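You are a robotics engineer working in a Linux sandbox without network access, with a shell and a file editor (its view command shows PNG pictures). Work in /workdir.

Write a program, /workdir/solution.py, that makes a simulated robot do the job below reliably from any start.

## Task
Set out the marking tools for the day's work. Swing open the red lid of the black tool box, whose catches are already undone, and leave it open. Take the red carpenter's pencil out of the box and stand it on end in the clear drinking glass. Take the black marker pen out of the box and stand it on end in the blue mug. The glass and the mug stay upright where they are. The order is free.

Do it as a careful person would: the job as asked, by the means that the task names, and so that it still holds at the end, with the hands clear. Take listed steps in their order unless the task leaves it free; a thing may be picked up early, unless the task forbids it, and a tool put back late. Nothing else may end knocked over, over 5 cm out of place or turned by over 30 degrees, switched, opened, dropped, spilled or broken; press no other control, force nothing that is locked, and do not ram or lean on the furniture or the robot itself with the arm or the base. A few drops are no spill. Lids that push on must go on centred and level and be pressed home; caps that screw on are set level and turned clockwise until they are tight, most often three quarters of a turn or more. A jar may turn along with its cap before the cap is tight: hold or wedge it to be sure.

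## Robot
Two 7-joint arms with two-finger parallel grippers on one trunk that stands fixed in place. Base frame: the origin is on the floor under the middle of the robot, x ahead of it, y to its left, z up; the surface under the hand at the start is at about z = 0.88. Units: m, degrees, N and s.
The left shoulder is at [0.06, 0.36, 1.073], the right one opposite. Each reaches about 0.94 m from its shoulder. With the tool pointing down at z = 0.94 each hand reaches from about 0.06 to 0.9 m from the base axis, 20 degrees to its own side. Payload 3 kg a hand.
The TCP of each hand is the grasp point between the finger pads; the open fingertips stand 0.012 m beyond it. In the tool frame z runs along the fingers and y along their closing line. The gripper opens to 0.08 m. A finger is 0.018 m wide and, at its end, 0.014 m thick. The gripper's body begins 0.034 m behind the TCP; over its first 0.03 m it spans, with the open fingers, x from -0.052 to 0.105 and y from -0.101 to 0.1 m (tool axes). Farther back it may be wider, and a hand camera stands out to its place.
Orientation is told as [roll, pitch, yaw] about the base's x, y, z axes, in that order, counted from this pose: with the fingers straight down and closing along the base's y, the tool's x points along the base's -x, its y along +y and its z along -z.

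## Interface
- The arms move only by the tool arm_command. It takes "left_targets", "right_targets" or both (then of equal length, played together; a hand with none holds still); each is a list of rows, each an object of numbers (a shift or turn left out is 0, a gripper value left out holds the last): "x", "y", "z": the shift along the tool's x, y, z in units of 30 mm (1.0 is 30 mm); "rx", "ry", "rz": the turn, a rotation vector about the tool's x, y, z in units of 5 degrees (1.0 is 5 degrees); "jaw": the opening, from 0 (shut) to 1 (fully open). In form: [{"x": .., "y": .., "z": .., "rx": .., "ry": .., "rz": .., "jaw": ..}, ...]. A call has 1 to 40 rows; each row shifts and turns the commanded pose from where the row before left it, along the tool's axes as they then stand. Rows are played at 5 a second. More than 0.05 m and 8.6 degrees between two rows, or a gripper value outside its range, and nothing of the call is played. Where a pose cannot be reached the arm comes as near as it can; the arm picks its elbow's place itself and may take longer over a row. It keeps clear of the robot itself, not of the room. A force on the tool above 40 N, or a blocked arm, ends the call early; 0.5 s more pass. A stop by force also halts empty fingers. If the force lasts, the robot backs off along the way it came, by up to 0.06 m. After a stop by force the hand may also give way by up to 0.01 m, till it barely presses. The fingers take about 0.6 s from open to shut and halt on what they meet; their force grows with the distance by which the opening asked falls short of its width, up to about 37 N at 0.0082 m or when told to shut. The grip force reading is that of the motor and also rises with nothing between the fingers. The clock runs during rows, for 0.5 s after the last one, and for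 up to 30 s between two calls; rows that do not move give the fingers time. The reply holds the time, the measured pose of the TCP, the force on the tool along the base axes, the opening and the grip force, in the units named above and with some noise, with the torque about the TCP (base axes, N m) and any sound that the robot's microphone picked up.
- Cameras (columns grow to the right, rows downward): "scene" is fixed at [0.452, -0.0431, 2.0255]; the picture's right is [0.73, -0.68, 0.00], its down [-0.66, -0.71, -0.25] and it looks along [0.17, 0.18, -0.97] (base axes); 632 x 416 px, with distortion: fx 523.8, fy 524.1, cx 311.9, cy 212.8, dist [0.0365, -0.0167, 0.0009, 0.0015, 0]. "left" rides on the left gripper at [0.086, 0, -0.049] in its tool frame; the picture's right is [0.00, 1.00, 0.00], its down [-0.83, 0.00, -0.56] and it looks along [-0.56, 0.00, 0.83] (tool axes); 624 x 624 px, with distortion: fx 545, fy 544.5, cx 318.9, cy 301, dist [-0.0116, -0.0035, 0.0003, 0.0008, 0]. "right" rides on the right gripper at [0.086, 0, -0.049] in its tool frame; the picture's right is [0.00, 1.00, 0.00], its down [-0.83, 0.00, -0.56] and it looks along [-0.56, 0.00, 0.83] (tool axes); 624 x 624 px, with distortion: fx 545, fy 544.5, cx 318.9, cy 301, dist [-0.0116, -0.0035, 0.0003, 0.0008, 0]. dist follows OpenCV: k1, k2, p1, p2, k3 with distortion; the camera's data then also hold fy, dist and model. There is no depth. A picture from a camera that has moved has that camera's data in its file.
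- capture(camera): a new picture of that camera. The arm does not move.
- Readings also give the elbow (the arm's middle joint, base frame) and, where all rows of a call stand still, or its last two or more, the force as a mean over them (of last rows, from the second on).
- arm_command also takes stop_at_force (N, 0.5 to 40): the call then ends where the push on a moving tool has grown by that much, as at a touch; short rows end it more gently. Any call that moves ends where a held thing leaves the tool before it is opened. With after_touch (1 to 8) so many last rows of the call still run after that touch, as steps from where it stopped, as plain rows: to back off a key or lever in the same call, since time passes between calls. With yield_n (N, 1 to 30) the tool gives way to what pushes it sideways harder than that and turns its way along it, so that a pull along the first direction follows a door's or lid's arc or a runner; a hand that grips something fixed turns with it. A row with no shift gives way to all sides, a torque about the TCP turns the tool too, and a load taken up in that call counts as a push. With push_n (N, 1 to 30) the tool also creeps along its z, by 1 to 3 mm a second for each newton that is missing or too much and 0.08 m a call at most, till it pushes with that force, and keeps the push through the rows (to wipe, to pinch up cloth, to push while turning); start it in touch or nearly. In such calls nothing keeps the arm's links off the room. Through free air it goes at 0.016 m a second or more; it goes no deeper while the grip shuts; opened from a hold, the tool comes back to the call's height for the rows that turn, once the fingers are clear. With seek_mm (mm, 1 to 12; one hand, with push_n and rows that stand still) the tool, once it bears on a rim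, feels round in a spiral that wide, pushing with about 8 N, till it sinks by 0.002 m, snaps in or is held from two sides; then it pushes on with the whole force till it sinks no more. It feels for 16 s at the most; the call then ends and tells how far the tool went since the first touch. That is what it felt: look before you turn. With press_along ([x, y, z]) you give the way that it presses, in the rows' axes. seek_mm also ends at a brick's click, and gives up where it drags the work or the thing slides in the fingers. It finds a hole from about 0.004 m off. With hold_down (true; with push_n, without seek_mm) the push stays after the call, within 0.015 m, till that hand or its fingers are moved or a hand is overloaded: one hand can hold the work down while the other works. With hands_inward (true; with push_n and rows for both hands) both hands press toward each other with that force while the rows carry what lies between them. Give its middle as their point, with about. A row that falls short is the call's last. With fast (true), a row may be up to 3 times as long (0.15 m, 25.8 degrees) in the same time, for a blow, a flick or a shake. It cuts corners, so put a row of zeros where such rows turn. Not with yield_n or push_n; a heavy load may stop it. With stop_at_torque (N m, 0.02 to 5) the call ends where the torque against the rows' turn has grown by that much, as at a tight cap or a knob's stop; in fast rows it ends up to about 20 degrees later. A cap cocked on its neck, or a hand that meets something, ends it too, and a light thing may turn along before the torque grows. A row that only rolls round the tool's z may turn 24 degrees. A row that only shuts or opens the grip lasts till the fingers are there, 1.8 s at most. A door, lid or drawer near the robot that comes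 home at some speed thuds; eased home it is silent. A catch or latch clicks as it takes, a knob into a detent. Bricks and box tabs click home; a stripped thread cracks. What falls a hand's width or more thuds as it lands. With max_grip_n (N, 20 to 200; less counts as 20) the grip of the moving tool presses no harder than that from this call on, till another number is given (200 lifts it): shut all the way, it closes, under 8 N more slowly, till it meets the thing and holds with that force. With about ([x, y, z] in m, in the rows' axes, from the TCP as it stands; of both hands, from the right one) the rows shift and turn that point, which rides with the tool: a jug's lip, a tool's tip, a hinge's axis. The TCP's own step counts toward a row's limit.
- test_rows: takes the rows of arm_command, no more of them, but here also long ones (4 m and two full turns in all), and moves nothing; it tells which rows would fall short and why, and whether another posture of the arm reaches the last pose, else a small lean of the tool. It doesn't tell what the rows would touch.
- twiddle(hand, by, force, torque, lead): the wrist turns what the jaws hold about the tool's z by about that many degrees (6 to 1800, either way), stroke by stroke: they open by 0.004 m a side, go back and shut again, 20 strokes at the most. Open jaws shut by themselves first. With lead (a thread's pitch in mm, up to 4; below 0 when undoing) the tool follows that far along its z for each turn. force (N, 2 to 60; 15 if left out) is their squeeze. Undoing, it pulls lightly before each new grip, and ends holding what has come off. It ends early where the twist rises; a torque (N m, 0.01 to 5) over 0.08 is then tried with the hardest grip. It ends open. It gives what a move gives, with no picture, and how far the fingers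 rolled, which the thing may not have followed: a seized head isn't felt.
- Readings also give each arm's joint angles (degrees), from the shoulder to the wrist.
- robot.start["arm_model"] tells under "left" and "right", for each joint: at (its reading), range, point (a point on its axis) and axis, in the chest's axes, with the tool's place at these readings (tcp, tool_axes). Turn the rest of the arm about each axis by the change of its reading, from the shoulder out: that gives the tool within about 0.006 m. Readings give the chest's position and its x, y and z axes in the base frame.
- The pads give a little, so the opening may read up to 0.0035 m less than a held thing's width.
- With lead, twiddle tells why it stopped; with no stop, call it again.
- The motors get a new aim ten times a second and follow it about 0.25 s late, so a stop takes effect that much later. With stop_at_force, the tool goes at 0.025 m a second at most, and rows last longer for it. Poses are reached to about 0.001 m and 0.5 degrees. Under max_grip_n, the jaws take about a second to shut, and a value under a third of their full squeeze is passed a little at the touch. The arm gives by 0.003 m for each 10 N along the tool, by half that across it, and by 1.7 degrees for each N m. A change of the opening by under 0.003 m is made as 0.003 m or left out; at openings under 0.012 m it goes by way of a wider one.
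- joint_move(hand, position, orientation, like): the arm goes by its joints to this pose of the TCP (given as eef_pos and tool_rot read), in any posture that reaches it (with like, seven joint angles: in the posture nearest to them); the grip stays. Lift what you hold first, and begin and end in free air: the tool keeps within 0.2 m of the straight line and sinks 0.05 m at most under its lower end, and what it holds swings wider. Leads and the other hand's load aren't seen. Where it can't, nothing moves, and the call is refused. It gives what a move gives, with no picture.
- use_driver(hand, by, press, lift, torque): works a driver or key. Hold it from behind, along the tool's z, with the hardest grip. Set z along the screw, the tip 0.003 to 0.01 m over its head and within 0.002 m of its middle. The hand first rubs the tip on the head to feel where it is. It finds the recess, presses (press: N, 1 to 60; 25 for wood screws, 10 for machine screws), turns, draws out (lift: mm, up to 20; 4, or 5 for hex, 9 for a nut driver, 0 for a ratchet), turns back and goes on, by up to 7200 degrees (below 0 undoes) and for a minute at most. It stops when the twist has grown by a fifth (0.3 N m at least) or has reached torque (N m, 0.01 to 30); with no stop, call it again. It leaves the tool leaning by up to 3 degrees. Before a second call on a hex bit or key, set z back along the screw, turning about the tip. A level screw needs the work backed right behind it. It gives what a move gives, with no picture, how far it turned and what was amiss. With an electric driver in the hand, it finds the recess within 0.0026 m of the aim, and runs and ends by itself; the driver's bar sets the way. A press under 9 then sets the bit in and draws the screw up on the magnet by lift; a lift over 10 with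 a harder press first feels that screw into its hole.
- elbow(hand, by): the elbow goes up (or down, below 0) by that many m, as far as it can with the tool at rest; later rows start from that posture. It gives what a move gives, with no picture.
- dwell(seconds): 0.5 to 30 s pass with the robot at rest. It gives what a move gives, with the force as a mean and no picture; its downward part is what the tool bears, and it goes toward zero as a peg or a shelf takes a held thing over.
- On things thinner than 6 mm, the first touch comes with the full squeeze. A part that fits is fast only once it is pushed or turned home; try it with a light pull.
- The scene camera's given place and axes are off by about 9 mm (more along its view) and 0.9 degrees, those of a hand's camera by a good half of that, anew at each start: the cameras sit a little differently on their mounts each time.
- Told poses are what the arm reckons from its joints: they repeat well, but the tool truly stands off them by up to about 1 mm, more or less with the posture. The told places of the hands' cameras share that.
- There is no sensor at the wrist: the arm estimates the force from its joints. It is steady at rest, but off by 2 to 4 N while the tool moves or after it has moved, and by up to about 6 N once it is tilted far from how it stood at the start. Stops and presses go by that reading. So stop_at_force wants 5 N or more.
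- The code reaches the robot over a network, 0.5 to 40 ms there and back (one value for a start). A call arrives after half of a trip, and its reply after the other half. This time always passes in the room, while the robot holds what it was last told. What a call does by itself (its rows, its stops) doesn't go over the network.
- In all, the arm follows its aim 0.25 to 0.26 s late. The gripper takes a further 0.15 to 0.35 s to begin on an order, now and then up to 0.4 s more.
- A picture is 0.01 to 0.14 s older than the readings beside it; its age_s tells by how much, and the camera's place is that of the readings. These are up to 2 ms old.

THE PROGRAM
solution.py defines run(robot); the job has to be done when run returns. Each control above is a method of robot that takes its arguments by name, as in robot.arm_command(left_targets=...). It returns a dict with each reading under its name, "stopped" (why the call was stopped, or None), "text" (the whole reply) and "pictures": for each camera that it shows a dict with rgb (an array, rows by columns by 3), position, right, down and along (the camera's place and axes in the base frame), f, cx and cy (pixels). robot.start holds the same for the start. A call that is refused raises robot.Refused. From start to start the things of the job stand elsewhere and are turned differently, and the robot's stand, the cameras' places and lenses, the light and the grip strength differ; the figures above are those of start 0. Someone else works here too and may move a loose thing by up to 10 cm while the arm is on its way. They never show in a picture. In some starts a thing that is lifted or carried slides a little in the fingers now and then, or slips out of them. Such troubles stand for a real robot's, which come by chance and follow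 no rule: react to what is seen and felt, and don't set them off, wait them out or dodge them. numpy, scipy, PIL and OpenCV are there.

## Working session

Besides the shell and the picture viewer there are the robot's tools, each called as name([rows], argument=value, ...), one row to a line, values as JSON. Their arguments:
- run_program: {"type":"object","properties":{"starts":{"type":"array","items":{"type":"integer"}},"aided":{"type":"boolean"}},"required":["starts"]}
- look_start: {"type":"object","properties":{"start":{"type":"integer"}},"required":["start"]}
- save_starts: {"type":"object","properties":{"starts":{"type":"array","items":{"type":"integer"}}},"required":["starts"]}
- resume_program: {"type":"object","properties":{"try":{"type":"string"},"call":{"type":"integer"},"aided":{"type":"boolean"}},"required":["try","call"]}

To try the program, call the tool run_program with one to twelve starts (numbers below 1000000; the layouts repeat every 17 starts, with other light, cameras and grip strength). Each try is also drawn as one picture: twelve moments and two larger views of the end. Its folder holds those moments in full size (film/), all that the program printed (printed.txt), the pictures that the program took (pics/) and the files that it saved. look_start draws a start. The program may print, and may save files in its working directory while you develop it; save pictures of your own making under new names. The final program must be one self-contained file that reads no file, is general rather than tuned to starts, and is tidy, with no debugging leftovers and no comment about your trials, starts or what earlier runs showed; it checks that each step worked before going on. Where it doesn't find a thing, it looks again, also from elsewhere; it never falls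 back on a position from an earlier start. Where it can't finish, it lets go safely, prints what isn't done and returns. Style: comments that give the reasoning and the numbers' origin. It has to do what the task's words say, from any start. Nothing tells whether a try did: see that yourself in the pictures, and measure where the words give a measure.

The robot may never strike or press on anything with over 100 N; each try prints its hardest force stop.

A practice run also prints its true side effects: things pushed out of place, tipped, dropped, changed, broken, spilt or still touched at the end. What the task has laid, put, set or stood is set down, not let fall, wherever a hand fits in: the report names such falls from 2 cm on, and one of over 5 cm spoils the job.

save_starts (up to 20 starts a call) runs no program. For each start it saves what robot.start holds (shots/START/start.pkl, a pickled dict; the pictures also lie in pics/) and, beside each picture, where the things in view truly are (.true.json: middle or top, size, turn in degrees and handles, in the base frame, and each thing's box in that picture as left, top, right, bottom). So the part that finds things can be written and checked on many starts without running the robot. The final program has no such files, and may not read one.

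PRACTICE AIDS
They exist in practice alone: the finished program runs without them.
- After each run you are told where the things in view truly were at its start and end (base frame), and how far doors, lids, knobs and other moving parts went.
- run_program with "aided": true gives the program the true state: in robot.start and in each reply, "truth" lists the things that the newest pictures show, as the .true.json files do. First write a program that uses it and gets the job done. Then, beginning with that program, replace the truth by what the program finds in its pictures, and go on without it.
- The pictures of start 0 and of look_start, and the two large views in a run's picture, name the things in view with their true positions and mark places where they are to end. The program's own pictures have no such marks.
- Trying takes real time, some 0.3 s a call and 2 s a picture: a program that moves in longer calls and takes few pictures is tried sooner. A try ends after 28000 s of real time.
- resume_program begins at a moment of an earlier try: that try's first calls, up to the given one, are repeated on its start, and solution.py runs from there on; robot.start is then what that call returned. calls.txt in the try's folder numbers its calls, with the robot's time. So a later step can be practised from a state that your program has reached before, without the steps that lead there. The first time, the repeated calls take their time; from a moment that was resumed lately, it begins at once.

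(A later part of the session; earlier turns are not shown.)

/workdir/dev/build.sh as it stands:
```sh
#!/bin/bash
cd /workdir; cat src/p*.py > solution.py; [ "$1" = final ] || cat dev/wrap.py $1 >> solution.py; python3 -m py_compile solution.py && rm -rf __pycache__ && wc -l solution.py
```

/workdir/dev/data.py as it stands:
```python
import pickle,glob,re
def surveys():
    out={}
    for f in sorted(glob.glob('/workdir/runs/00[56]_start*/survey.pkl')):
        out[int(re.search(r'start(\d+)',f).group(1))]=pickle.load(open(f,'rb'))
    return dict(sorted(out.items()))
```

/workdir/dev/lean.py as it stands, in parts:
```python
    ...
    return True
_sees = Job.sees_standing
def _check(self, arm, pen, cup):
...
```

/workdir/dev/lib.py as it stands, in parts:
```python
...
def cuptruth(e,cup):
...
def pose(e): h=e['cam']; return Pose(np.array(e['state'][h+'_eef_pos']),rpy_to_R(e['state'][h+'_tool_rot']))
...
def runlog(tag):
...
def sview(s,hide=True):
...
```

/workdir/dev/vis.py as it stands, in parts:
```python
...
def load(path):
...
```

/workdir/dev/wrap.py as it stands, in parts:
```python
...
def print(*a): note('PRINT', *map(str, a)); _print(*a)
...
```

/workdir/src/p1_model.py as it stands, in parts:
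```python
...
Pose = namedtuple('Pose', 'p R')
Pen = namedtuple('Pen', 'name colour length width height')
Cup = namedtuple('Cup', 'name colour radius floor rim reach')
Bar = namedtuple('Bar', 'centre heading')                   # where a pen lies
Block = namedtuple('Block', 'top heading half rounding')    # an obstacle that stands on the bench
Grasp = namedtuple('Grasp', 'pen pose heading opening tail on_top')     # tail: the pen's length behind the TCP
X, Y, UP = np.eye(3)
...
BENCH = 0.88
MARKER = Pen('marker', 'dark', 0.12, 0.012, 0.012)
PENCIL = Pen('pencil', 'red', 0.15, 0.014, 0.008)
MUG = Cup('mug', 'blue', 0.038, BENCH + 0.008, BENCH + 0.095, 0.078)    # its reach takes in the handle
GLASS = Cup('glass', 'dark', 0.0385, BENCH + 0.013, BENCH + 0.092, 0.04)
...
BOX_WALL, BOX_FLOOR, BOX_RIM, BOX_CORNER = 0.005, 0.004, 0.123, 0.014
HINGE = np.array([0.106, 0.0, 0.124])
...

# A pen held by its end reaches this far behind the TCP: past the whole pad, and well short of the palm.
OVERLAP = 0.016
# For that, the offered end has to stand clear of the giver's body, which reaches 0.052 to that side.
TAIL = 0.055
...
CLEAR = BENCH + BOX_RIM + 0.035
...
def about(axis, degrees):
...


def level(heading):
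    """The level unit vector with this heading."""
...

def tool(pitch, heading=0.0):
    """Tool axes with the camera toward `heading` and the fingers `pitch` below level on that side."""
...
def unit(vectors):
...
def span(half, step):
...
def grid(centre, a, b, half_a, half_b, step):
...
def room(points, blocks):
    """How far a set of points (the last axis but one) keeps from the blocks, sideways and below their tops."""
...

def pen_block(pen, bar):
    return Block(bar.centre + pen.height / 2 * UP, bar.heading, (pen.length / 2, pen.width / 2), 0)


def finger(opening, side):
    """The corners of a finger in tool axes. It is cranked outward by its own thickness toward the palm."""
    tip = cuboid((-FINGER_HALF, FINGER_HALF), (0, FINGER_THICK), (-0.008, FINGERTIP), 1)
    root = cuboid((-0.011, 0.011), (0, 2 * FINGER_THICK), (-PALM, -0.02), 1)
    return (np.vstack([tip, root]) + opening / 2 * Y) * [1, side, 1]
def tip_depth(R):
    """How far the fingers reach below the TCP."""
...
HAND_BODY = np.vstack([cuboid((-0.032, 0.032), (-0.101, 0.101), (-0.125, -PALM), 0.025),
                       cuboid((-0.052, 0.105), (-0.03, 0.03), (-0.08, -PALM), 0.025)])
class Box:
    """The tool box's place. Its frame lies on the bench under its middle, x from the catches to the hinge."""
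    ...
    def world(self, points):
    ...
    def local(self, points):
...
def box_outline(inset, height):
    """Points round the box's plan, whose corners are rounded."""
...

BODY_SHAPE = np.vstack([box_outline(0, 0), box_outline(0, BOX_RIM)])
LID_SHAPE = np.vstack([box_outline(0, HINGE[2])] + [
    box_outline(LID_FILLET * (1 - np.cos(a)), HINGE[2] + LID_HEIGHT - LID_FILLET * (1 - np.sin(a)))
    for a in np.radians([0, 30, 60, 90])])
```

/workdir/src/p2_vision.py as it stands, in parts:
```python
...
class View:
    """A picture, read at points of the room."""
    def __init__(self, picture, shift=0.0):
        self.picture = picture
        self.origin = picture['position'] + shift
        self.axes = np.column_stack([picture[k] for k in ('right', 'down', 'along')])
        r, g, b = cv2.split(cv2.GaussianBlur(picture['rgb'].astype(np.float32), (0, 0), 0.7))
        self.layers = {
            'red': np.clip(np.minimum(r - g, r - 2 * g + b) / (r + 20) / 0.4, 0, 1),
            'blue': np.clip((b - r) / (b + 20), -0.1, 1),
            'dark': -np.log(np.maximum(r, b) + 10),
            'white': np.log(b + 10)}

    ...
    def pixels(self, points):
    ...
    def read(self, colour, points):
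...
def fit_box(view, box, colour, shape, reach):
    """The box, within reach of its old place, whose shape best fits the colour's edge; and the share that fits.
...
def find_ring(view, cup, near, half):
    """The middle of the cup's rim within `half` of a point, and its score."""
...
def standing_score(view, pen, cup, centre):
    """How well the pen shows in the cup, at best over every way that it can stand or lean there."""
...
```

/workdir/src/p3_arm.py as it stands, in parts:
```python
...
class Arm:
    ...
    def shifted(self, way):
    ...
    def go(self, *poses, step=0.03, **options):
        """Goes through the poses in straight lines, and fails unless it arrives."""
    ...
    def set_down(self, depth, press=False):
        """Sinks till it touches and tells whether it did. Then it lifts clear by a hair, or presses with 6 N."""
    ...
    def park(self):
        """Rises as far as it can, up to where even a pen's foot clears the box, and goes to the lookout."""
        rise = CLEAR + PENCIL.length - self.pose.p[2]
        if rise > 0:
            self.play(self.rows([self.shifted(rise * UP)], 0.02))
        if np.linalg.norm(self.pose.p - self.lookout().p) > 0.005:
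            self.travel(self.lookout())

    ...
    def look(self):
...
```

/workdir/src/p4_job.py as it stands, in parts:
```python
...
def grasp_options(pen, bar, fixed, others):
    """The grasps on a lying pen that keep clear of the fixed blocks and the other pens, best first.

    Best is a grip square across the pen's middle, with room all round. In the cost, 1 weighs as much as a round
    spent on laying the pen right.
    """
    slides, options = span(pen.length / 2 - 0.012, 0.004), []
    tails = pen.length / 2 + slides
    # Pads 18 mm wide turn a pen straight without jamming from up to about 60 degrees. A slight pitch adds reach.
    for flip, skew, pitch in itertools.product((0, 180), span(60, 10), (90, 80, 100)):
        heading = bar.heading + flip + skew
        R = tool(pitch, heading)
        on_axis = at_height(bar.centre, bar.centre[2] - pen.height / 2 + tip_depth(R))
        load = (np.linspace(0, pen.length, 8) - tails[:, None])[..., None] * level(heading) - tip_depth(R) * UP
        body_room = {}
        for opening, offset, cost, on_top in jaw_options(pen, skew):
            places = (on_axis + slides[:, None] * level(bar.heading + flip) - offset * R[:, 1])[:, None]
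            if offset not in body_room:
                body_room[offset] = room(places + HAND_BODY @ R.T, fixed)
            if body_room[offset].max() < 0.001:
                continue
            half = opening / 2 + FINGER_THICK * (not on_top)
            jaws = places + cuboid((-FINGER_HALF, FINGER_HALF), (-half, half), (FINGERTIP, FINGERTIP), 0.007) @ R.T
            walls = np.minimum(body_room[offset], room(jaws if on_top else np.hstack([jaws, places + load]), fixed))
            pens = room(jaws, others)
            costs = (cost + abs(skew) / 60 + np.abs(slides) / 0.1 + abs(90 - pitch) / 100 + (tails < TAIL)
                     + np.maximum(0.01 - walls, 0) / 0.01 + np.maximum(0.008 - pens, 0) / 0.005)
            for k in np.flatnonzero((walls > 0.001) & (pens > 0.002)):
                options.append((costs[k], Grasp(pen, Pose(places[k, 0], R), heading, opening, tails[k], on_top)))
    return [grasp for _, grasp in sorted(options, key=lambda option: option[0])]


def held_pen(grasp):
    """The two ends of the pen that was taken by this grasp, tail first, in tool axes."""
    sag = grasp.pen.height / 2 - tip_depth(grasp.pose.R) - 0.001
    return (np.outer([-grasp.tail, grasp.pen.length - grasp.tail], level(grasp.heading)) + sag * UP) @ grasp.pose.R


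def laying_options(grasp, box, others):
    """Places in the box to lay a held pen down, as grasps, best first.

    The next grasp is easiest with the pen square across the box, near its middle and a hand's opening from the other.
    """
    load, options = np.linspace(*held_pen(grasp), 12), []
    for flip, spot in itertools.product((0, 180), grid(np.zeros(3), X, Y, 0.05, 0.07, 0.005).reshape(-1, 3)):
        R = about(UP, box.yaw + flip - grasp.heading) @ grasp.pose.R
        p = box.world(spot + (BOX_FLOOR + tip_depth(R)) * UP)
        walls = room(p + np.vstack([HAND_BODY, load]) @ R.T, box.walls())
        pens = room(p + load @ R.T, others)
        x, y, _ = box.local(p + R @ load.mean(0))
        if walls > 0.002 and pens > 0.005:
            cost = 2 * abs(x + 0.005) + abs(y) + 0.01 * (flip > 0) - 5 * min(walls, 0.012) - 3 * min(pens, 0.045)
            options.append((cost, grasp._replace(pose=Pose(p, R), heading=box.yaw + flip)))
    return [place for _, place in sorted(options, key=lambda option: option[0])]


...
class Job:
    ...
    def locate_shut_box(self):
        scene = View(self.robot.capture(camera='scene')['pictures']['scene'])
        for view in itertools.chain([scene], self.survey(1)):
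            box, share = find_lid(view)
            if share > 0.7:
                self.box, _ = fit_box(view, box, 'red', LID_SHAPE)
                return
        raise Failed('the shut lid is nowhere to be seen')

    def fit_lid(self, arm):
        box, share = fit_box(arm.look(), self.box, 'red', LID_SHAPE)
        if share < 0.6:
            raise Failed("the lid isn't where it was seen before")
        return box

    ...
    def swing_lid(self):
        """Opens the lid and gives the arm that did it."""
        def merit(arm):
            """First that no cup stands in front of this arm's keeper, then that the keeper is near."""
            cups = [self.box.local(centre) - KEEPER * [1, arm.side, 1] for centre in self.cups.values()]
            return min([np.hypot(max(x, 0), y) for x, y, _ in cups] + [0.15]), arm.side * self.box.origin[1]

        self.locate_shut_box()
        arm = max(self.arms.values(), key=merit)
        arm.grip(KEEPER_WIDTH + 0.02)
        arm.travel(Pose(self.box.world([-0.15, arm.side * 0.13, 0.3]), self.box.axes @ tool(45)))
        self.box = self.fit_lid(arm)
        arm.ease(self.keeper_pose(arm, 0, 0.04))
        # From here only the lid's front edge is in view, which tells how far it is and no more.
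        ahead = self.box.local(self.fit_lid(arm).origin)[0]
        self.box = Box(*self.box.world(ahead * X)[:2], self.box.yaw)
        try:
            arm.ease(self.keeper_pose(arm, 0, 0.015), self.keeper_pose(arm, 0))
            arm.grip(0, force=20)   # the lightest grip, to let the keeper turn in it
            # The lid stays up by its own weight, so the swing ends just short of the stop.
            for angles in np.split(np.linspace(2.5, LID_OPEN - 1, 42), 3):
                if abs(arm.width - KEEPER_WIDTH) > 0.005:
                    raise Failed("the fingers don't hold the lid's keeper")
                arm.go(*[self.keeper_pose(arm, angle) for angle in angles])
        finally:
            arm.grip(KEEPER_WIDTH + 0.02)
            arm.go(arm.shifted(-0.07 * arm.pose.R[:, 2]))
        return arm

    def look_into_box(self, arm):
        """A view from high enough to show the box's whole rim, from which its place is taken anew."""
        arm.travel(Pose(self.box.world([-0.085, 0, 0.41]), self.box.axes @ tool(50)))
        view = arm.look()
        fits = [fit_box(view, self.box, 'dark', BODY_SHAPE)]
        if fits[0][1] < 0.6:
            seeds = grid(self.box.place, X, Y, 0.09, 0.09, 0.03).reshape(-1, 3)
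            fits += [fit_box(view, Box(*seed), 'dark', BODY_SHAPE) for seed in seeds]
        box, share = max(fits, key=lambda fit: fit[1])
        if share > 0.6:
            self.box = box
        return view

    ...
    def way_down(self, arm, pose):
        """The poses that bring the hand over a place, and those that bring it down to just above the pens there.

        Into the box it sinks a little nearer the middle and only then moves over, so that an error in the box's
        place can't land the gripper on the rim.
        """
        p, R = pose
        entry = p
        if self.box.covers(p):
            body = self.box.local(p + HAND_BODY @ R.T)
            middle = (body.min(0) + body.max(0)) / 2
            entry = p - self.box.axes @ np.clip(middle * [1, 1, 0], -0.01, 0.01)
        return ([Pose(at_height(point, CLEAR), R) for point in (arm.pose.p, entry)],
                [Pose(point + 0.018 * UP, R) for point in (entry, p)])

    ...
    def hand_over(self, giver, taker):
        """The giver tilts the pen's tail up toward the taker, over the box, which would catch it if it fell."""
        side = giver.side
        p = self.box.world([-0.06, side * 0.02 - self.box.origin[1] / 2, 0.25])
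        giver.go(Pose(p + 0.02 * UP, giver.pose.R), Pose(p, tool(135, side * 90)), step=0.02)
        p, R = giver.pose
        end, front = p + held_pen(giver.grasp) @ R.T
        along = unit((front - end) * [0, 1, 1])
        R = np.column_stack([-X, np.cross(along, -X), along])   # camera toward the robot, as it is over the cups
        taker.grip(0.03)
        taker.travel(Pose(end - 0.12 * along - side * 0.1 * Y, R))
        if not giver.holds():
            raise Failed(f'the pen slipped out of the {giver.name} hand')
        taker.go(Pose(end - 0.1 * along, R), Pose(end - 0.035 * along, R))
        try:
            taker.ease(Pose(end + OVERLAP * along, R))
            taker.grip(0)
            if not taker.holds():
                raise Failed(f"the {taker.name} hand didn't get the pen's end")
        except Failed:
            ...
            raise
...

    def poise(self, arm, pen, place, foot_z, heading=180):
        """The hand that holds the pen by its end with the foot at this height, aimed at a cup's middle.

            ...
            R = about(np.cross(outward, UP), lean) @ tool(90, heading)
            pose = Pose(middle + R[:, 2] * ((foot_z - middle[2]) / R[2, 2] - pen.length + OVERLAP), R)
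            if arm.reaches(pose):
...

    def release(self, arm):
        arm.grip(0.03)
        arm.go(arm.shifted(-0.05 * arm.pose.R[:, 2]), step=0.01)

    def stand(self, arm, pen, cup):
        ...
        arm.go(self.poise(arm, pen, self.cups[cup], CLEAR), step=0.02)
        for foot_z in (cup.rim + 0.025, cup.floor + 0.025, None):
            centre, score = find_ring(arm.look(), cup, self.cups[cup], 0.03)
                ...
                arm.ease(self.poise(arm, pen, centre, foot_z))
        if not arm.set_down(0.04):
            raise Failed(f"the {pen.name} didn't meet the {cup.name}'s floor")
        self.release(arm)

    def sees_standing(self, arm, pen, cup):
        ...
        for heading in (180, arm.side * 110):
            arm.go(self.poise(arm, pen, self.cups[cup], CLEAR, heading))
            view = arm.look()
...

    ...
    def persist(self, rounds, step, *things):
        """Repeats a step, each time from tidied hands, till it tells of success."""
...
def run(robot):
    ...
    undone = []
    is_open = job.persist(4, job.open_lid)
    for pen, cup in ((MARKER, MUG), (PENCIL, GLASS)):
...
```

View /workdir/view/m.png

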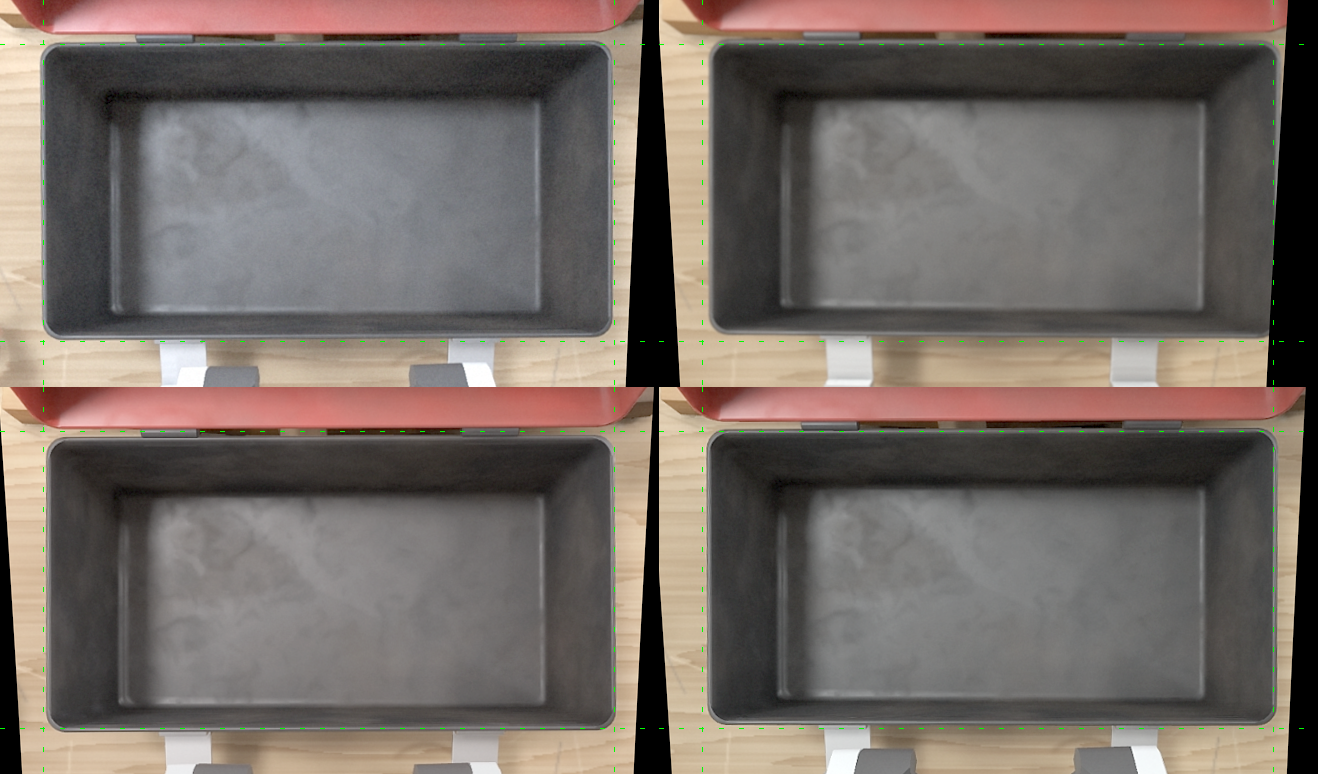

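```bash
cd /workdir/dev; cat > t23.py <<'E'
from lib import *
import glob,time
tags=[d.split('/')[-1] for d in sorted(glob.glob('/workdir/runs/01[45]*'))]
def place(piv):
    ax=np.array(piv['axis']); yaw=np.degrees(np.arctan2(-ax[0]*np.sign(ax[1]),abs(ax[1])))
    return np.array([*(np.array(piv['pivot'])-about(UP,yaw)@HINGE)[:2],yaw])
D=[]
for tag in tags:
    L,shots=runlog(tag)
    bs=[s for s in shots if 'look_into_box' in s['where'] and s['known']['tool box lid']['now']>90]
    for s in [bs[1],bs[-1]]:
        tb=s['known']['tool box']; D.append((sview(s),np.array([*tb['centre'][:2],place(s['known']['tool box lid'])[2]])))
for inset in(0,.001,.002):
  for gap in(0,.006,.008,.01):
    shape=np.vstack([box_outline(inset,0),box_outline(inset,BOX_RIM),box_outline(inset,BOX_RIM)+gap*X]); E=[]
    for v,true in D:
        b,sh=fit_box(v,Box(*true),'dark',shape,.03); E.append([*((b.place-true)*[1e3,1e3,1]),sh*100])
    E=np.array(E); print(inset,gap,'mean',E.mean(0),'sd',E.std(0),'max',np.abs(E).max(0)[:3],'min share',E[:,3].min().round(),flush=True)
E
timeout 550 python3 t23.py
```

```text
0 0 mean [ 5.6 -0.5  0.3 92.3] sd [1.9 2.5 0.3 3.2] max [9.1 6.7 1.1] min share 85.0
0 0.006 mean [ 0.4 -0.5  0.1 85.5] sd [1.9 2.5 0.2 2.5] max [3.7 6.7 0.6] min share 79.0
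0 0.008 mean [-0.7 -0.5  0.  86. ] sd [2.  2.5 0.2 2.8] max [3.9 6.9 0.5] min share 79.0
0 0.01 mean [-3.4 -0.5  0.  66.3] sd [2.2 2.5 0.5 4.2] max [7.6 6.7 1.9] min share 61.0
0.001 0 mean [ 2.5 -0.7  0.5 83.5] sd [3.  2.6 0.4 6.3] max [9.2 5.5 1.2] min share 71.0
0.001 0.006 mean [ 1.7 -1.  -0.2 93.2] sd [2.4 2.6 0.3 3.1] max [5.4 5.9 0.6] min share 84.0
0.001 0.008 mean [-0.6 -0.9  0.1 85.8] sd [1.9 2.6 0.2 2.5] max [3.7 5.8 0.6] min share 80.0
0.001 0.01 mean [-1.7 -0.8  0.  86.7] sd [2.  2.8 0.2 3. ] max [5.1 5.9 0.5] min share 79.0
0.002 0 mean [-1.4  0.7  0.1 92.3] sd [1.8 2.4 0.2 3. ] max [4.4 5.  0.6] min share 88.0
0.002 0.006 mean [ 2.3  0.2  0.1 93.9] sd [1.9 2.6 0.2 2.4] max [5.6 5.2 0.6] min share 89.0
0.002 0.008 mean [ 0.6  0.3 -0.2 93.7] sd [2.4 3.  0.3 2.7] max [4.5 5.2 0.6] min share 85.0
0.002 0.01 mean [-1.7  0.6  0.1 86. ] sd [1.9 2.5 0.2 2.5] max [4.7 5.1 0.5] min share 80.0
```

```bash
cd /workdir/dev; python3 - <<'E'
p='/workdir/src/p1_model.py'; s=open(p).read()
s=s.replace('''BODY_SHAPE = np.vstack([box_outline(0, 0), box_outline(0, BOX_RIM)])
''','''# The open box's dark patch begins 2 mm inside its shiny rim, and takes in the 7 mm gap at the hinge.
BODY_SHAPE = np.vstack([box_outline(0.002, 0), box_outline(0.002, BOX_RIM), box_outline(0.002, BOX_RIM) + 0.007 * X])
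''')
open(p,'w').write(s)
E
cat > t24.py <<'E'
from lib import *
import glob
D=[]
for d in sorted(glob.glob('/workdir/runs/01[45]*')):
    tag=d.split('/')[-1]; L,shots=runlog(tag)
    for s in shots:
        if '_both' in s['where'] or 'sees_standing' in s['where']:
            cup,pen=(GLASS,PENCIL) if s['cam']=='left' else (MUG,MARKER)
            c=cuptruth({'truth':list(s['known'].values())},cup); v=sview(s)
            centre,sc=find_ring(v,cup,c,.03)
            kind='lean' if '_check' in s['where'] else 'empty' if '_both' in s['where'] else 'up'
            D.append(dict(tag=tag,kind=kind,cup=cup.name,file=s['file'],centre=centre,sc=sc,shift=v.origin-v.picture['position'],pic=v.picture,pose=pose(s),width=s['state'][s['cam']+'_width']))
pickle.dump([{k:(tuple(v) if k=='pose' else v) for k,v in d.items()} for d in D],open('stand.pkl','wb'))
for cup,pen in((MUG,MARKER),(GLASS,PENCIL)):
    for kind in('empty','lean','up'):
        print(cup.name,kind,[(round(standing_score(View(d['pic'],d['shift']),pen,cup,d['centre']),2)) for d in D if d['kind']==kind and d['cup']==cup.name],'ring',round(min(d['sc'] for d in D if d['kind']==kind and d['cup']==cup.name),2))
ims=[]
for d in D:
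    if d['cup']=='mug' and d['kind']!='empty' or d['cup']=='mug' and len(ims)%7==0:
        v=View(d['pic'],d['shift']); u,w=v.pixels(d['centre']); im=cv2.getRectSubPix(d['pic']['rgb'],(220,220),(float(u),float(w)))[...,::-1].copy()
        cv2.putText(im,d['tag'][-2:]+' %.2f'%standing_score(v,MARKER,MUG,d['centre']),(2,12),0,.45,(0,255,0)); ims.append(im)
while len(ims)%6: ims.append(ims[0]*0)
cv2.imwrite('/workdir/view/m.png',np.vstack([np.hstack(ims[i:i+6]) for i in range(0,len(ims),6)]))
E
timeout 550 python3 t24.py
```

```text
mug empty [0.19, 0.25, 0.24, 0.3, 0.2, 0.21, 0.21, 0.23, 0.21, 0.21, 0.19, 0.3, 0.23, 0.23, 0.21, 0.24] ring 0.58
mug lean [0.16, 1.0, 0.17, 1.0, 0.74, 0.89, 0.83, 0.33, 0.9, 0.77, 0.85, 0.83, 0.2, 0.99, 0.89, 0.91] ring 0.6
mug up [0.3, 0.34] ring 0.9
glass empty [0.26, 0.29, 0.19, 0.1, 0.02, 0.04, 0.31, 0.2, 0.13, 0.18, 0.29, 0.26, 0.09, 0.21, 0.12, 0.25] ring 0.66
glass lean [1.0, 1.0, 1.0, 1.0, 1.0, 1.0, 1.0, 1.0, 1.0, 1.0, 1.0, 1.0, 0.97, 1.0, 1.0, 1.0] ring 0.65
glass up [0.92, 0.61] ring 0.94
```

View /workdir/view/m.png

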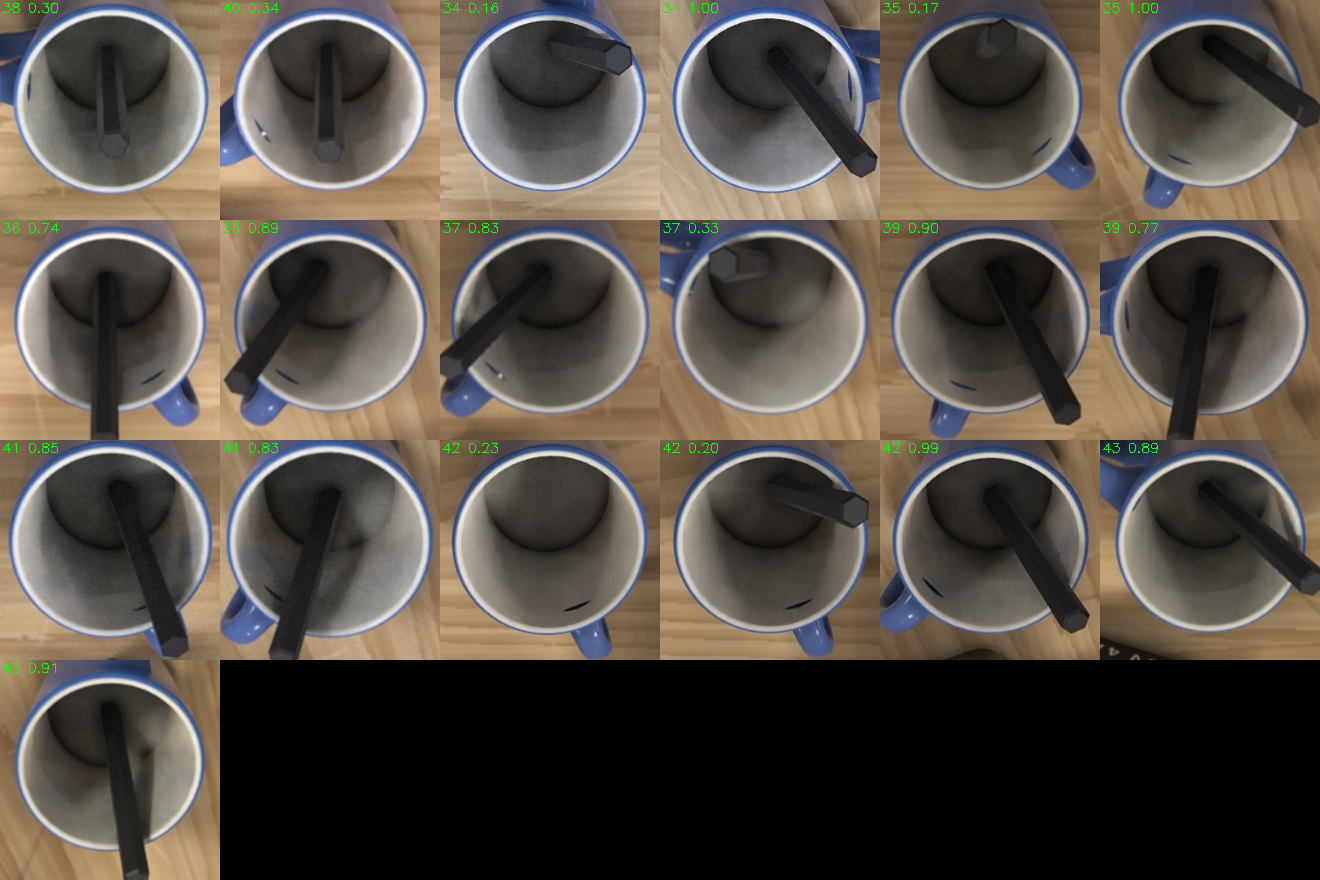

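```bash
cd /workdir/dev; python3 rep.py 012_start19 'PRINT' | sed 's/ #/\n#/g' | head -20; python3 - <<'E'
import pickle,numpy as np
L=[e for e in pickle.load(open('/workdir/runs/012_start19/log.pkl','rb')) if e['call'] not in('note','start')]
for n,e in enumerate(L,1):
    r=e['reply']
    if 'right_width' in r and 75<n<125:
        t=[t['centre'] for t in r.get('truth',[]) if 'pencil' in t['name']]
        print(n,r.get('time_s'),[w for w in e['where'] if w not in('play','go','<lambda>')][:2],'L',r['left_eef_pos'],r['left_width'],'R',r['right_eef_pos'],r['right_width'],t,(r['stopped'] or '')[:60])
E
```

```text
012_start19 M off 508 z [0.882, 0.897] tilt 23 P off 212 z [0.88, 1.03] tilt 100 
    40 pick MOVE M [-10.  56.  10.]->[ 24. 118.  10.] yaw 179.0->-179.0 tilt 23 
    42 pick STOP stopped in row 11 (left hand): the force on the tool changed by as much as was asked; the commanded pose now l 
    76 pick STOP stopped in row 11 (right hand): the force on the tool changed by as much as was asked; the commanded pose now  
    93 stand STOP stopped in row 14 (left hand): the held thing left the tool; the commanded pose is now the measured one
76 142.0 ['feel', 'pick'] L [0.5299, 0.3595, 1.3294] 0.0 R [0.7196, 0.0074, 0.8979] 0.04 [[0.724, 0.007, 0.888]] stopped in row 11 (right hand): the force on the tool change
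77 142.8 ['pick', 'set_out'] L [0.53, 0.3594, 1.3294] 0.0 R [0.7198, 0.0073, 0.8989] 0.04 [[0.724, 0.007, 0.888]] 
78 143.9 ['grip', 'pick'] L [0.5299, 0.3594, 1.3294] 0.0 R [0.7198, 0.0072, 0.8989] 0.0129 [[0.724, 0.007, 0.888]] 
80 146.5 ['pick', 'set_out'] L [0.53, 0.3594, 1.3294] 0.0 R [0.7191, 0.0066, 1.0383] 0.0129 [[0.724, 0.007, 1.027]] 
81 152.5 ['hand_over', 'set_out'] L [0.5298, 0.3595, 1.3295] 0.0 R [0.6695, 0.008, 1.1292] 0.0129 [[0.67, 0.014, 1.12]] 
83 153.7 ['grip', 'hand_over'] L [0.53, 0.3595, 1.3294] 0.03 R [0.6696, 0.0079, 1.1292] 0.0129 [[0.67, 0.014, 1.119]] 
84 156.9 ['hand_over', 'set_out'] L [0.6696, 0.0784, 1.2118] 0.03 R [0.6691, 0.0082, 1.1291] 0.0129 [[0.669, 0.015, 1.119]] 
86 159.7 ['hand_over', 'set_out'] L [0.6694, 0.0473, 1.1672] 0.03 R [0.6696, 0.0075, 1.1282] 0.0129 [[0.67, 0.014, 1.119]] 
87 160.8 ['grip', 'hand_over'] L [0.6693, 0.0478, 1.1671] 0.0081 R [0.6695, 0.0078, 1.1283] 0.0129 [[0.67, 0.014, 1.119]] 
88 162.0 ['grip', 'hand_over'] L [0.6695, 0.0466, 1.1662] 0.0081 R [0.6691, 0.0082, 1.1291] 0.0361 [[0.67, 0.013, 1.118]] 
89 163.3 ['hand_over', 'set_out'] L [0.6696, 0.0466, 1.1662] 0.0081 R [0.669, -0.0347, 1.1713] 0.0361 [[0.67, 0.013, 1.118]] 
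91 168.5 ['park', 'hand_over'] L [0.6697, 0.0466, 1.1661] 0.0081 R [0.5301, -0.3605, 1.3275] 0.0361 [[0.67, 0.013, 1.118]] 
92 177.1 ['stand', 'set_out'] L [0.6512, 0.1425, 1.1691] 0.0081 R [0.5303, -0.3608, 1.3285] 0.0361 [[0.651, 0.143, 1.11]] 
93 180.2 ['stand', 'set_out'] L [0.6047, 0.3921, 1.1701] 0.0 R [0.5299, -0.3607, 1.3287] 0.0361 [[0.616, 0.374, 0.956]] stopped in row 14 (left hand): the held thing left the tool;
95 187.9 ['park', 'run'] L [0.5296, 0.3602, 1.3296] 0.0 R [0.5302, -0.3608, 1.3285] 0.0361 [] 
97 188.9 ['park', 'run'] L [0.5297, 0.3603, 1.3296] 0.0 R [0.5299, -0.3595, 1.3302] 0.0361 [] 
98 192.7 ['look_into_box', 'locate_pen'] L [0.5297, 0.3612, 1.3296] 0.0 R [0.6454, 0.0368, 1.2303] 0.0361 [] 
100 199.8 ['park', 'locate_pen'] L [0.5296, 0.3604, 1.3298] 0.0 R [0.5293, -0.3612, 1.3301] 0.0361 [] 
101 200.5 ['search', 'locate_pen'] L [0.5296, 0.3603, 1.3298] 0.0 R [0.5295, -0.3612, 1.3301] 0.0361 [] 
103 209.9 ['search', 'locate_pen'] L [0.5309, 0.3597, 1.3298] 0.0 R [0.5295, -0.361, 1.3302] 0.0361 [] 
104 215.7 ['pick', 'set_out'] L [0.5307, 0.3597, 1.33] 0.0 R [0.5616, 0.3168, 1.1186] 0.0361 [] 
106 216.7 ['park', 'run'] L [0.5295, 0.3606, 1.33] 0.0 R [0.5612, 0.3168, 1.1189] 0.0361 [] 
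108 217.7 ['park', 'run'] L [0.5296, 0.3605, 1.3301] 0.0 R [0.561, 0.3158, 1.1242] 0.0361 [] 
```

```bash
cd /workdir; python3 - <<'E'
def sub(p,pairs):
    s=open(p).read()
    for a,b in pairs:
        assert s.count(a)==1,(p,a,s.count(a))
        s=s.replace(a,b)
    open(p,'w').write(s)
sub('src/p1_model.py',[
("Pen = namedtuple('Pen', 'name colour length width height')","Pen = namedtuple('Pen', 'name colour length width height point')    # point: bare wood beyond the painted length"),
("MARKER = Pen('marker', 'dark', 0.12, 0.012, 0.012)","MARKER = Pen('marker', 'dark', 0.12, 0.012, 0.012, 0.0)"),
("PENCIL = Pen('pencil', 'red', 0.15, 0.014, 0.008)","PENCIL = Pen('pencil', 'red', 0.15, 0.014, 0.008, 0.018)"),
("""# A pen held by its end reaches this far behind the TCP: past the whole pad, and well short of the palm.
OVERLAP = 0.016""","""# A pen held by its end reaches this far behind the TCP: past the whole pad, with its point short of the palm.
OVERLAP = 0.011"""),
("""def pen_block(pen, bar):
    return Block(bar.centre + pen.height / 2 * UP, bar.heading, (pen.length / 2, pen.width / 2), 0)
""","""def pen_block(pen, bar):
    return Block(bar.centre + pen.height / 2 * UP, bar.heading, (pen.length / 2 + pen.point, pen.width / 2), 0)


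def stations(pen):
    \"\"\"Distances along a pen from its tail. Room is kept for the point at both ends, so either may have it.\"\"\"
    return np.linspace(-pen.point, pen.length + pen.point, 12)
"""),
])
sub('src/p3_arm.py',[
("rise = CLEAR + PENCIL.length - self.pose.p[2]","rise = CLEAR + PENCIL.length + PENCIL.point - self.pose.p[2]"),
])
sub('src/p4_job.py',[
("""    Best is a grip square across the pen's middle, with room all round. In the cost, 1 weighs as much as a round
    spent on laying the pen right.
""","""    Best is a grip square across the pen, with a tail just long enough and room all round. In the cost, 1 weighs
    as much as a round spent on laying the pen right.
"""),
("load = (np.linspace(0, pen.length, 8) - tails[:, None])[..., None]","load = (stations(pen) - tails[:, None])[..., None]"),
("np.abs(slides) / 0.1 + abs(90 - pitch) / 100 + (tails < TAIL)","abs(90 - pitch) / 100 + np.abs(tails - TAIL - 0.005) / 0.1 + (tails < TAIL)"),
('''def held_pen(grasp):
    """The two ends of the pen that was taken by this grasp, tail first, in tool axes."""
    sag = grasp.pen.height / 2 - tip_depth(grasp.pose.R) - 0.001
    return (np.outer([-grasp.tail, grasp.pen.length - grasp.tail], level(grasp.heading)) + sag * UP) @ grasp.pose.R
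''','''def held_pen(grasp, distances):
    """Points on the pen that was taken by this grasp, at these distances from its tail, in tool axes."""
    sag = grasp.pen.height / 2 - tip_depth(grasp.pose.R) - 0.001
    return (np.outer(np.subtract(distances, grasp.tail), level(grasp.heading)) + sag * UP) @ grasp.pose.R
'''),
("load, options = np.linspace(*held_pen(grasp), 12), []","load, options = held_pen(grasp, stations(grasp.pen)), []"),
("""    for flip, spot in itertools.product((0, 180), grid(np.zeros(3), X, Y, 0.05, 0.07, 0.005).reshape(-1, 3)):
        R = about(UP, box.yaw + flip - grasp.heading) @ grasp.pose.R
        p = box.world(spot + (BOX_FLOOR + tip_depth(R)) * UP)
        walls = room(p + np.vstack([HAND_BODY, load]) @ R.T, box.walls())
        pens = room(p + load @ R.T, others)
        x, y, _ = box.local(p + R @ load.mean(0))
        if walls > 0.002 and pens > 0.005:
            cost = 2 * abs(x + 0.005) + abs(y) + 0.01 * (flip > 0) - 5 * min(walls, 0.012) - 3 * min(pens, 0.045)
            options.append((cost, grasp._replace(pose=Pose(p, R), heading=box.yaw + flip)))
    return [place for _, place in sorted(options, key=lambda option: option[0])]
""","""    for flip, turn in itertools.product((0, 180), span(45, 15)):
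        heading = box.yaw + flip + turn
        R = about(UP, heading - grasp.heading) @ grasp.pose.R
        places = box.world(grid((BOX_FLOOR + tip_depth(R)) * UP, X, Y, 0.06, 0.08, 0.004).reshape(-1, 1, 3))
        walls = room(places + np.vstack([HAND_BODY, load]) @ R.T, box.walls())
        pens = room(places + load @ R.T, others)
        x, y, _ = box.local(places[:, 0] + R @ load.mean(0)).T
        costs = (2 * np.abs(x) + np.abs(y) + (abs(turn) + flip / 18) / 1000
                 - 5 * np.minimum(walls, 0.012) - 3 * np.minimum(pens, 0.045))
        for k in np.flatnonzero((walls > 0.002) & (pens > 0.005)):
            options.append((costs[k], grasp._replace(pose=Pose(places[k, 0], R), heading=heading)))
    return [place for _, place in sorted(options, key=lambda option: option[0])] + [grasp]
"""),
("self.box, _ = fit_box(view, box, 'red', LID_SHAPE)","self.box, _ = fit_box(view, box, 'red', LID_SHAPE, 0)"),
("""    def fit_lid(self, arm):
        box, share = fit_box(arm.look(), self.box, 'red', LID_SHAPE)""","""    def fit_lid(self, arm, reach):
        box, share = fit_box(arm.look(), self.box, 'red', LID_SHAPE, reach)"""),
("        self.box = self.fit_lid(arm)\n","        self.box = self.fit_lid(arm, 0.05)      # the scene camera's 0.9 degrees make 15 mm at its distance\n"),
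("self.fit_lid(arm).origin","self.fit_lid(arm, 0).origin"),
("""        fits = [fit_box(view, self.box, 'dark', BODY_SHAPE)]
        if fits[0][1] < 0.6:
            seeds = grid(self.box.place, X, Y, 0.09, 0.09, 0.03).reshape(-1, 3)
            fits += [fit_box(view, Box(*seed), 'dark', BODY_SHAPE) for seed in seeds]
        box, share = max(fits, key=lambda fit: fit[1])
""","""        box, share = fit_box(view, self.box, 'dark', BODY_SHAPE, 0.1)
"""),
("end, front = p + held_pen(giver.grasp) @ R.T","end, front = p + held_pen(giver.grasp, [0, 0.1]) @ R.T"),
("""            pose = Pose(middle + R[:, 2] * ((foot_z - middle[2]) / R[2, 2] - pen.length + OVERLAP), R)""",
"""            pose = Pose(middle + R[:, 2] * ((foot_z - middle[2]) / R[2, 2] - pen.length - pen.point + OVERLAP), R)"""),
("arm.go(arm.shifted(-0.05 * arm.pose.R[:, 2]), step=0.01)","arm.go(arm.shifted(-0.06 * arm.pose.R[:, 2]), step=0.01)"),
("for foot_z in (cup.rim + 0.025, cup.floor + 0.025, None):","for foot_z in (cup.rim + 0.025, cup.floor + 0.02, None):"),
("if not arm.set_down(0.04):","if not arm.set_down(0.04 + pen.point):"),
("""                arm.set_down(0.04)
""","""                arm.set_down(0.04 + pen.point)
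"""),
("arm.go(self.poise(arm, pen, self.cups[cup], CLEAR, heading))","arm.go(self.poise(arm, pen, self.cups[cup] + 0.1 * level(heading), CLEAR, heading))"),
("is_open = job.persist(4, job.open_lid)","is_open = job.persist(5, job.open_lid)"),
])
E
cat > dev/lean.py <<'E'

# dev: record empty, upright and leaning pens in the cups from several places
_rng = np.random.default_rng()
def _both(self, arm, pen, cup):
    for heading, off, z in ((180, 0.1, 0), (180, 0.1, -0.04), (arm.side * 110, 0.1, -0.04), (arm.side * 110, 0.1, 0)):
        arm.go(self.poise(arm, pen, self.cups[cup] + off * level(heading), CLEAR + z, heading))
        view = arm.look()
    return True
def _check(self, arm, pen, cup):
    _both(self, arm, pen, cup)
    return getattr(self, 'released', False)
Job.sees_standing = _check
_release = Job.release
def _lean(self, arm):
    if _rng.random() < 0.4:
        p, R = arm.pose; foot = p + R[:, 2] * 0.11; D = about(level(_rng.uniform(0, 360)), 8)
        arm.go(Pose(foot + D @ (p - foot) + 0.001 * UP, D @ R), step=0.005)
    _release(self, arm); self.released = True
Job.release = _lean
_set_out = Job.set_out; _seen = set()
def _empty(self, pen, cup):
    self.released = False
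    if cup not in _seen:
        _seen.add(cup); arm = self.arms[1 if cup is GLASS else -1]
        _both(self, arm, pen, cup); arm.park()
    return _set_out(self, pen, cup)
Job.set_out = _empty
E
dev/build.sh dev/lean.py; cat dev/t13.py | head -40
```

```text
1062 solution.py
from lib import *
box=Box(.73,.05,0)
def show(pen,xy,h,others=()):
    bar=Bar(box.world([*xy,.004+pen.height/2]),h); t=time.time()
    o=grasp_options(pen,bar,box.walls() if box.covers(bar.centre) else box.outside(),[pen_block(p,Bar(box.world([*c,.004+p.height/2]),hh)) for p,c,hh in others])
    print(pen.name,xy,h,len(o),f'{time.time()-t:.1f}s')
    seen=set()
    for g in o:
        k=g.pose.R.tobytes()
        if k in seen: continue
        seen.add(k)
        print('   ',box.local(g.pose.p)*1e3,'head',g.heading,'pitch',round(np.degrees(np.arcsin(min(1,-g.pose.R[2,2])))),'open',g.opening,'off',round((bar.centre-g.pose.p)@g.pose.R[:,1]*1e3),'tail',round(g.tail*1e3))
        if len(seen)==2: break
P=[(PENCIL,(-.005,-.05),0)]
show(MARKER,(-.01,.05),0,P); show(PENCIL,(-.005,-.05),0); show(MARKER,(.024,.112),0,P); show(MARKER,(0,.14),0,P); show(MARKER,(-.024,-.026),0,P); show(MARKER,(-.024,-.033),0,P); show(MARKER,(.02,.05),85,P); show(PENCIL,(-.1,.33),60)
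show(MARKER,(.04,.05),85,P); show(MARKER,(0.0,.1),60,P); show(PENCIL,(0.0,.1),40);show(MARKER,(0,.144),0,P)
```

```bash
cd /workdir; cat > dev/sub.py <<'E'
def sub(p,pairs):
    p='/workdir/src/'+p
    s=open(p).read()
    for a,b in pairs:
        assert s.count(a)==1,(p,a,s.count(a))
        s=s.replace(a,b)
    open(p,'w').write(s)
E
cd dev; python3 - <<'E'
from sub import sub
sub('p1_model.py',[('''

def stations(pen):
    """Distances along a pen from its tail. Room is kept for the point at both ends, so either may have it."""
    return np.linspace(-pen.point, pen.length + pen.point, 12)
''','')])
sub('p4_job.py',[
("load = (stations(pen) - tails[:, None])[..., None]","load = (np.linspace(0, pen.length, 8) - tails[:, None])[..., None]"),
('''def held_pen(grasp, distances):
    """Points on the pen that was taken by this grasp, at these distances from its tail, in tool axes."""
    sag = grasp.pen.height / 2 - tip_depth(grasp.pose.R) - 0.001
    return (np.outer(np.subtract(distances, grasp.tail), level(grasp.heading)) + sag * UP) @ grasp.pose.R
''','''def held_pen(grasp):
    """Points along the pen that was taken by this grasp, tail first, in tool axes. Either end may have the point."""
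    pen = grasp.pen
    sag = pen.height / 2 - tip_depth(grasp.pose.R) - 0.001
    distances = np.linspace(-pen.point, pen.length + pen.point, 12) - grasp.tail
    return (np.outer(distances, level(grasp.heading)) + sag * UP) @ grasp.pose.R
'''),
("load, options = held_pen(grasp, stations(grasp.pen)), []","load, options = held_pen(grasp), []"),
("""        end, front = p + held_pen(giver.grasp, [0, 0.1]) @ R.T
        along = unit((front - end) * [0, 1, 1])
""","""        tail, *_, front = p + held_pen(giver.grasp) @ R.T
        along = unit((front - tail) * [0, 1, 1])
        end = tail + giver.grasp.pen.point * along
"""),
("            body = self.box.local(p + HAND_BODY @ R.T)\n","            body = self.box.local(p + np.vstack([HAND_BODY, *(held_pen(arm.grasp) if arm.grasp else [])]) @ R.T)\n"),
])
E
cat >> t13.py <<'E'
print('laying')
for pen,tail,oth in((PENCIL,.06,[]),(PENCIL,.075,[]),(PENCIL,.11,[]),(PENCIL,.02,[]),(MARKER,.06,P),(MARKER,.1,P),(MARKER,.016,P)):
    g=Grasp(pen,Pose(np.zeros(3),tool(90,30)),30,.03,tail,False); t=time.time()
    o=laying_options(g,box,[pen_block(p,Bar(box.world([*c,.004+p.height/2]),hh)) for p,c,hh in oth])
    print(pen.name,tail,len(o),box.local(o[0].pose.p)*1e3,o[0].heading,f'{time.time()-t:.1f}s')
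E
python3 t13.py; ./build.sh dev/lean.py
```

```text
marker (-0.01, 0.05) 0 9329 5.3s
    [-10.   50.   17.4] head 0 pitch 80 open 0.04 off 0 tail 60
    [-14.  50.  16.] head 0 pitch 90 open 0.04 off 0 tail 56
pencil (-0.005, -0.05) 0 9086 5.8s
    [-21. -50.  16.] head 0 pitch 90 open 0.04 off 0 tail 59
    [-21.  -50.   17.4] head 0 pitch 80 open 0.04 off 0 tail 59
marker (0.024, 0.112) 0 1477 3.3s
    [24. 88. 16.] head 180 pitch 90 open 0.08 off 24 tail 60
    [24.  88.  17.4] head 180 pitch 80 open 0.08 off 24 tail 60
marker (0, 0.14) 0 166 2.8s
    [-4.  92.  17.4] head 0 pitch 80 open 0.08 off -48 tail 56
    [ 4.  92.  17.4] head 180 pitch 80 open 0.08 off 48 tail 56
marker (-0.024, -0.026) 0 639 4.3s
    [-24.  22.  16.] head 0 pitch 90 open 0.08 off 48 tail 60
    [-24.   22.   17.4] head 0 pitch 80 open 0.08 off 48 tail 60
marker (-0.024, -0.033) 0 632 4.6s
    [-24.  15.  16.] head 0 pitch 90 open 0.08 off 48 tail 60
    [-24.   15.   17.4] head 0 pitch 80 open 0.08 off 48 tail 60
marker (0.02, 0.05) 85 761 2.4s
    [17.7 53.3 17.4] head 215 pitch 80 open 0.068 off -4 tail 60
    [ 8.4 22.6 17.4] head 225 pitch 80 open 0.08 off 11 tail 96
pencil (-0.1, 0.33) 60 73881 6.9s
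    [-108.   316.1   16. ] head 60 pitch 90 open 0.04 off 0 tail 59
    [-92.  343.9  16. ] head 240 pitch 90 open 0.04 off 0 tail 59
marker (0.04, 0.05) 85 342 2.8s
    [18.3 77.6 16. ] head 205 pitch 90 open 0.08 off -34 tail 76
    [ 9.8 88.6 16. ] head 215 pitch 90 open 0.08 off -49 tail 64
marker (0.0, 0.1) 60 1694 2.8s
    [  0. 100.  16.] head 230 pitch 90 open 0.04 off 0 tail 60
    [ 5.1 93.9 16. ] head 220 pitch 90 open 0.076 off 8 tail 60
pencil (0.0, 0.1) 40 3243 4.2s
    [-6.6 89.2 16. ] head 40 pitch 90 open 0.048 off -4 tail 63
    [-10.9  81.8  17.4] head 10 pitch 80 open 0.076 off -16 tail 59
marker (0, 0.144) 0 54 2.6s
    [-4.  92.  17.4] head 0 pitch 80 open 0.08 off -52 tail 56
    [ 4.  92.  17.4] head 180 pitch 80 open 0.08 off 52 tail 56
laying
pencil 0.06 985 [-16.   0.  16.] 0 1.2s
pencil 0.075 493 [ 0.  0. 16.] -45 1.1s
pencil 0.11 165 [ 0. 24. 16.] 45 1.3s
pencil 0.02 1 [-730.  -50. -880.] 30 1.3s
marker 0.06 1399 [-20.   4.  16.] 0 1.3s
marker 0.1 79 [ 0. 16. 16.] -45 1.3s
marker 0.016 1577 [-36.   4.  16.] 0 1.3s
1060 solution.py
```

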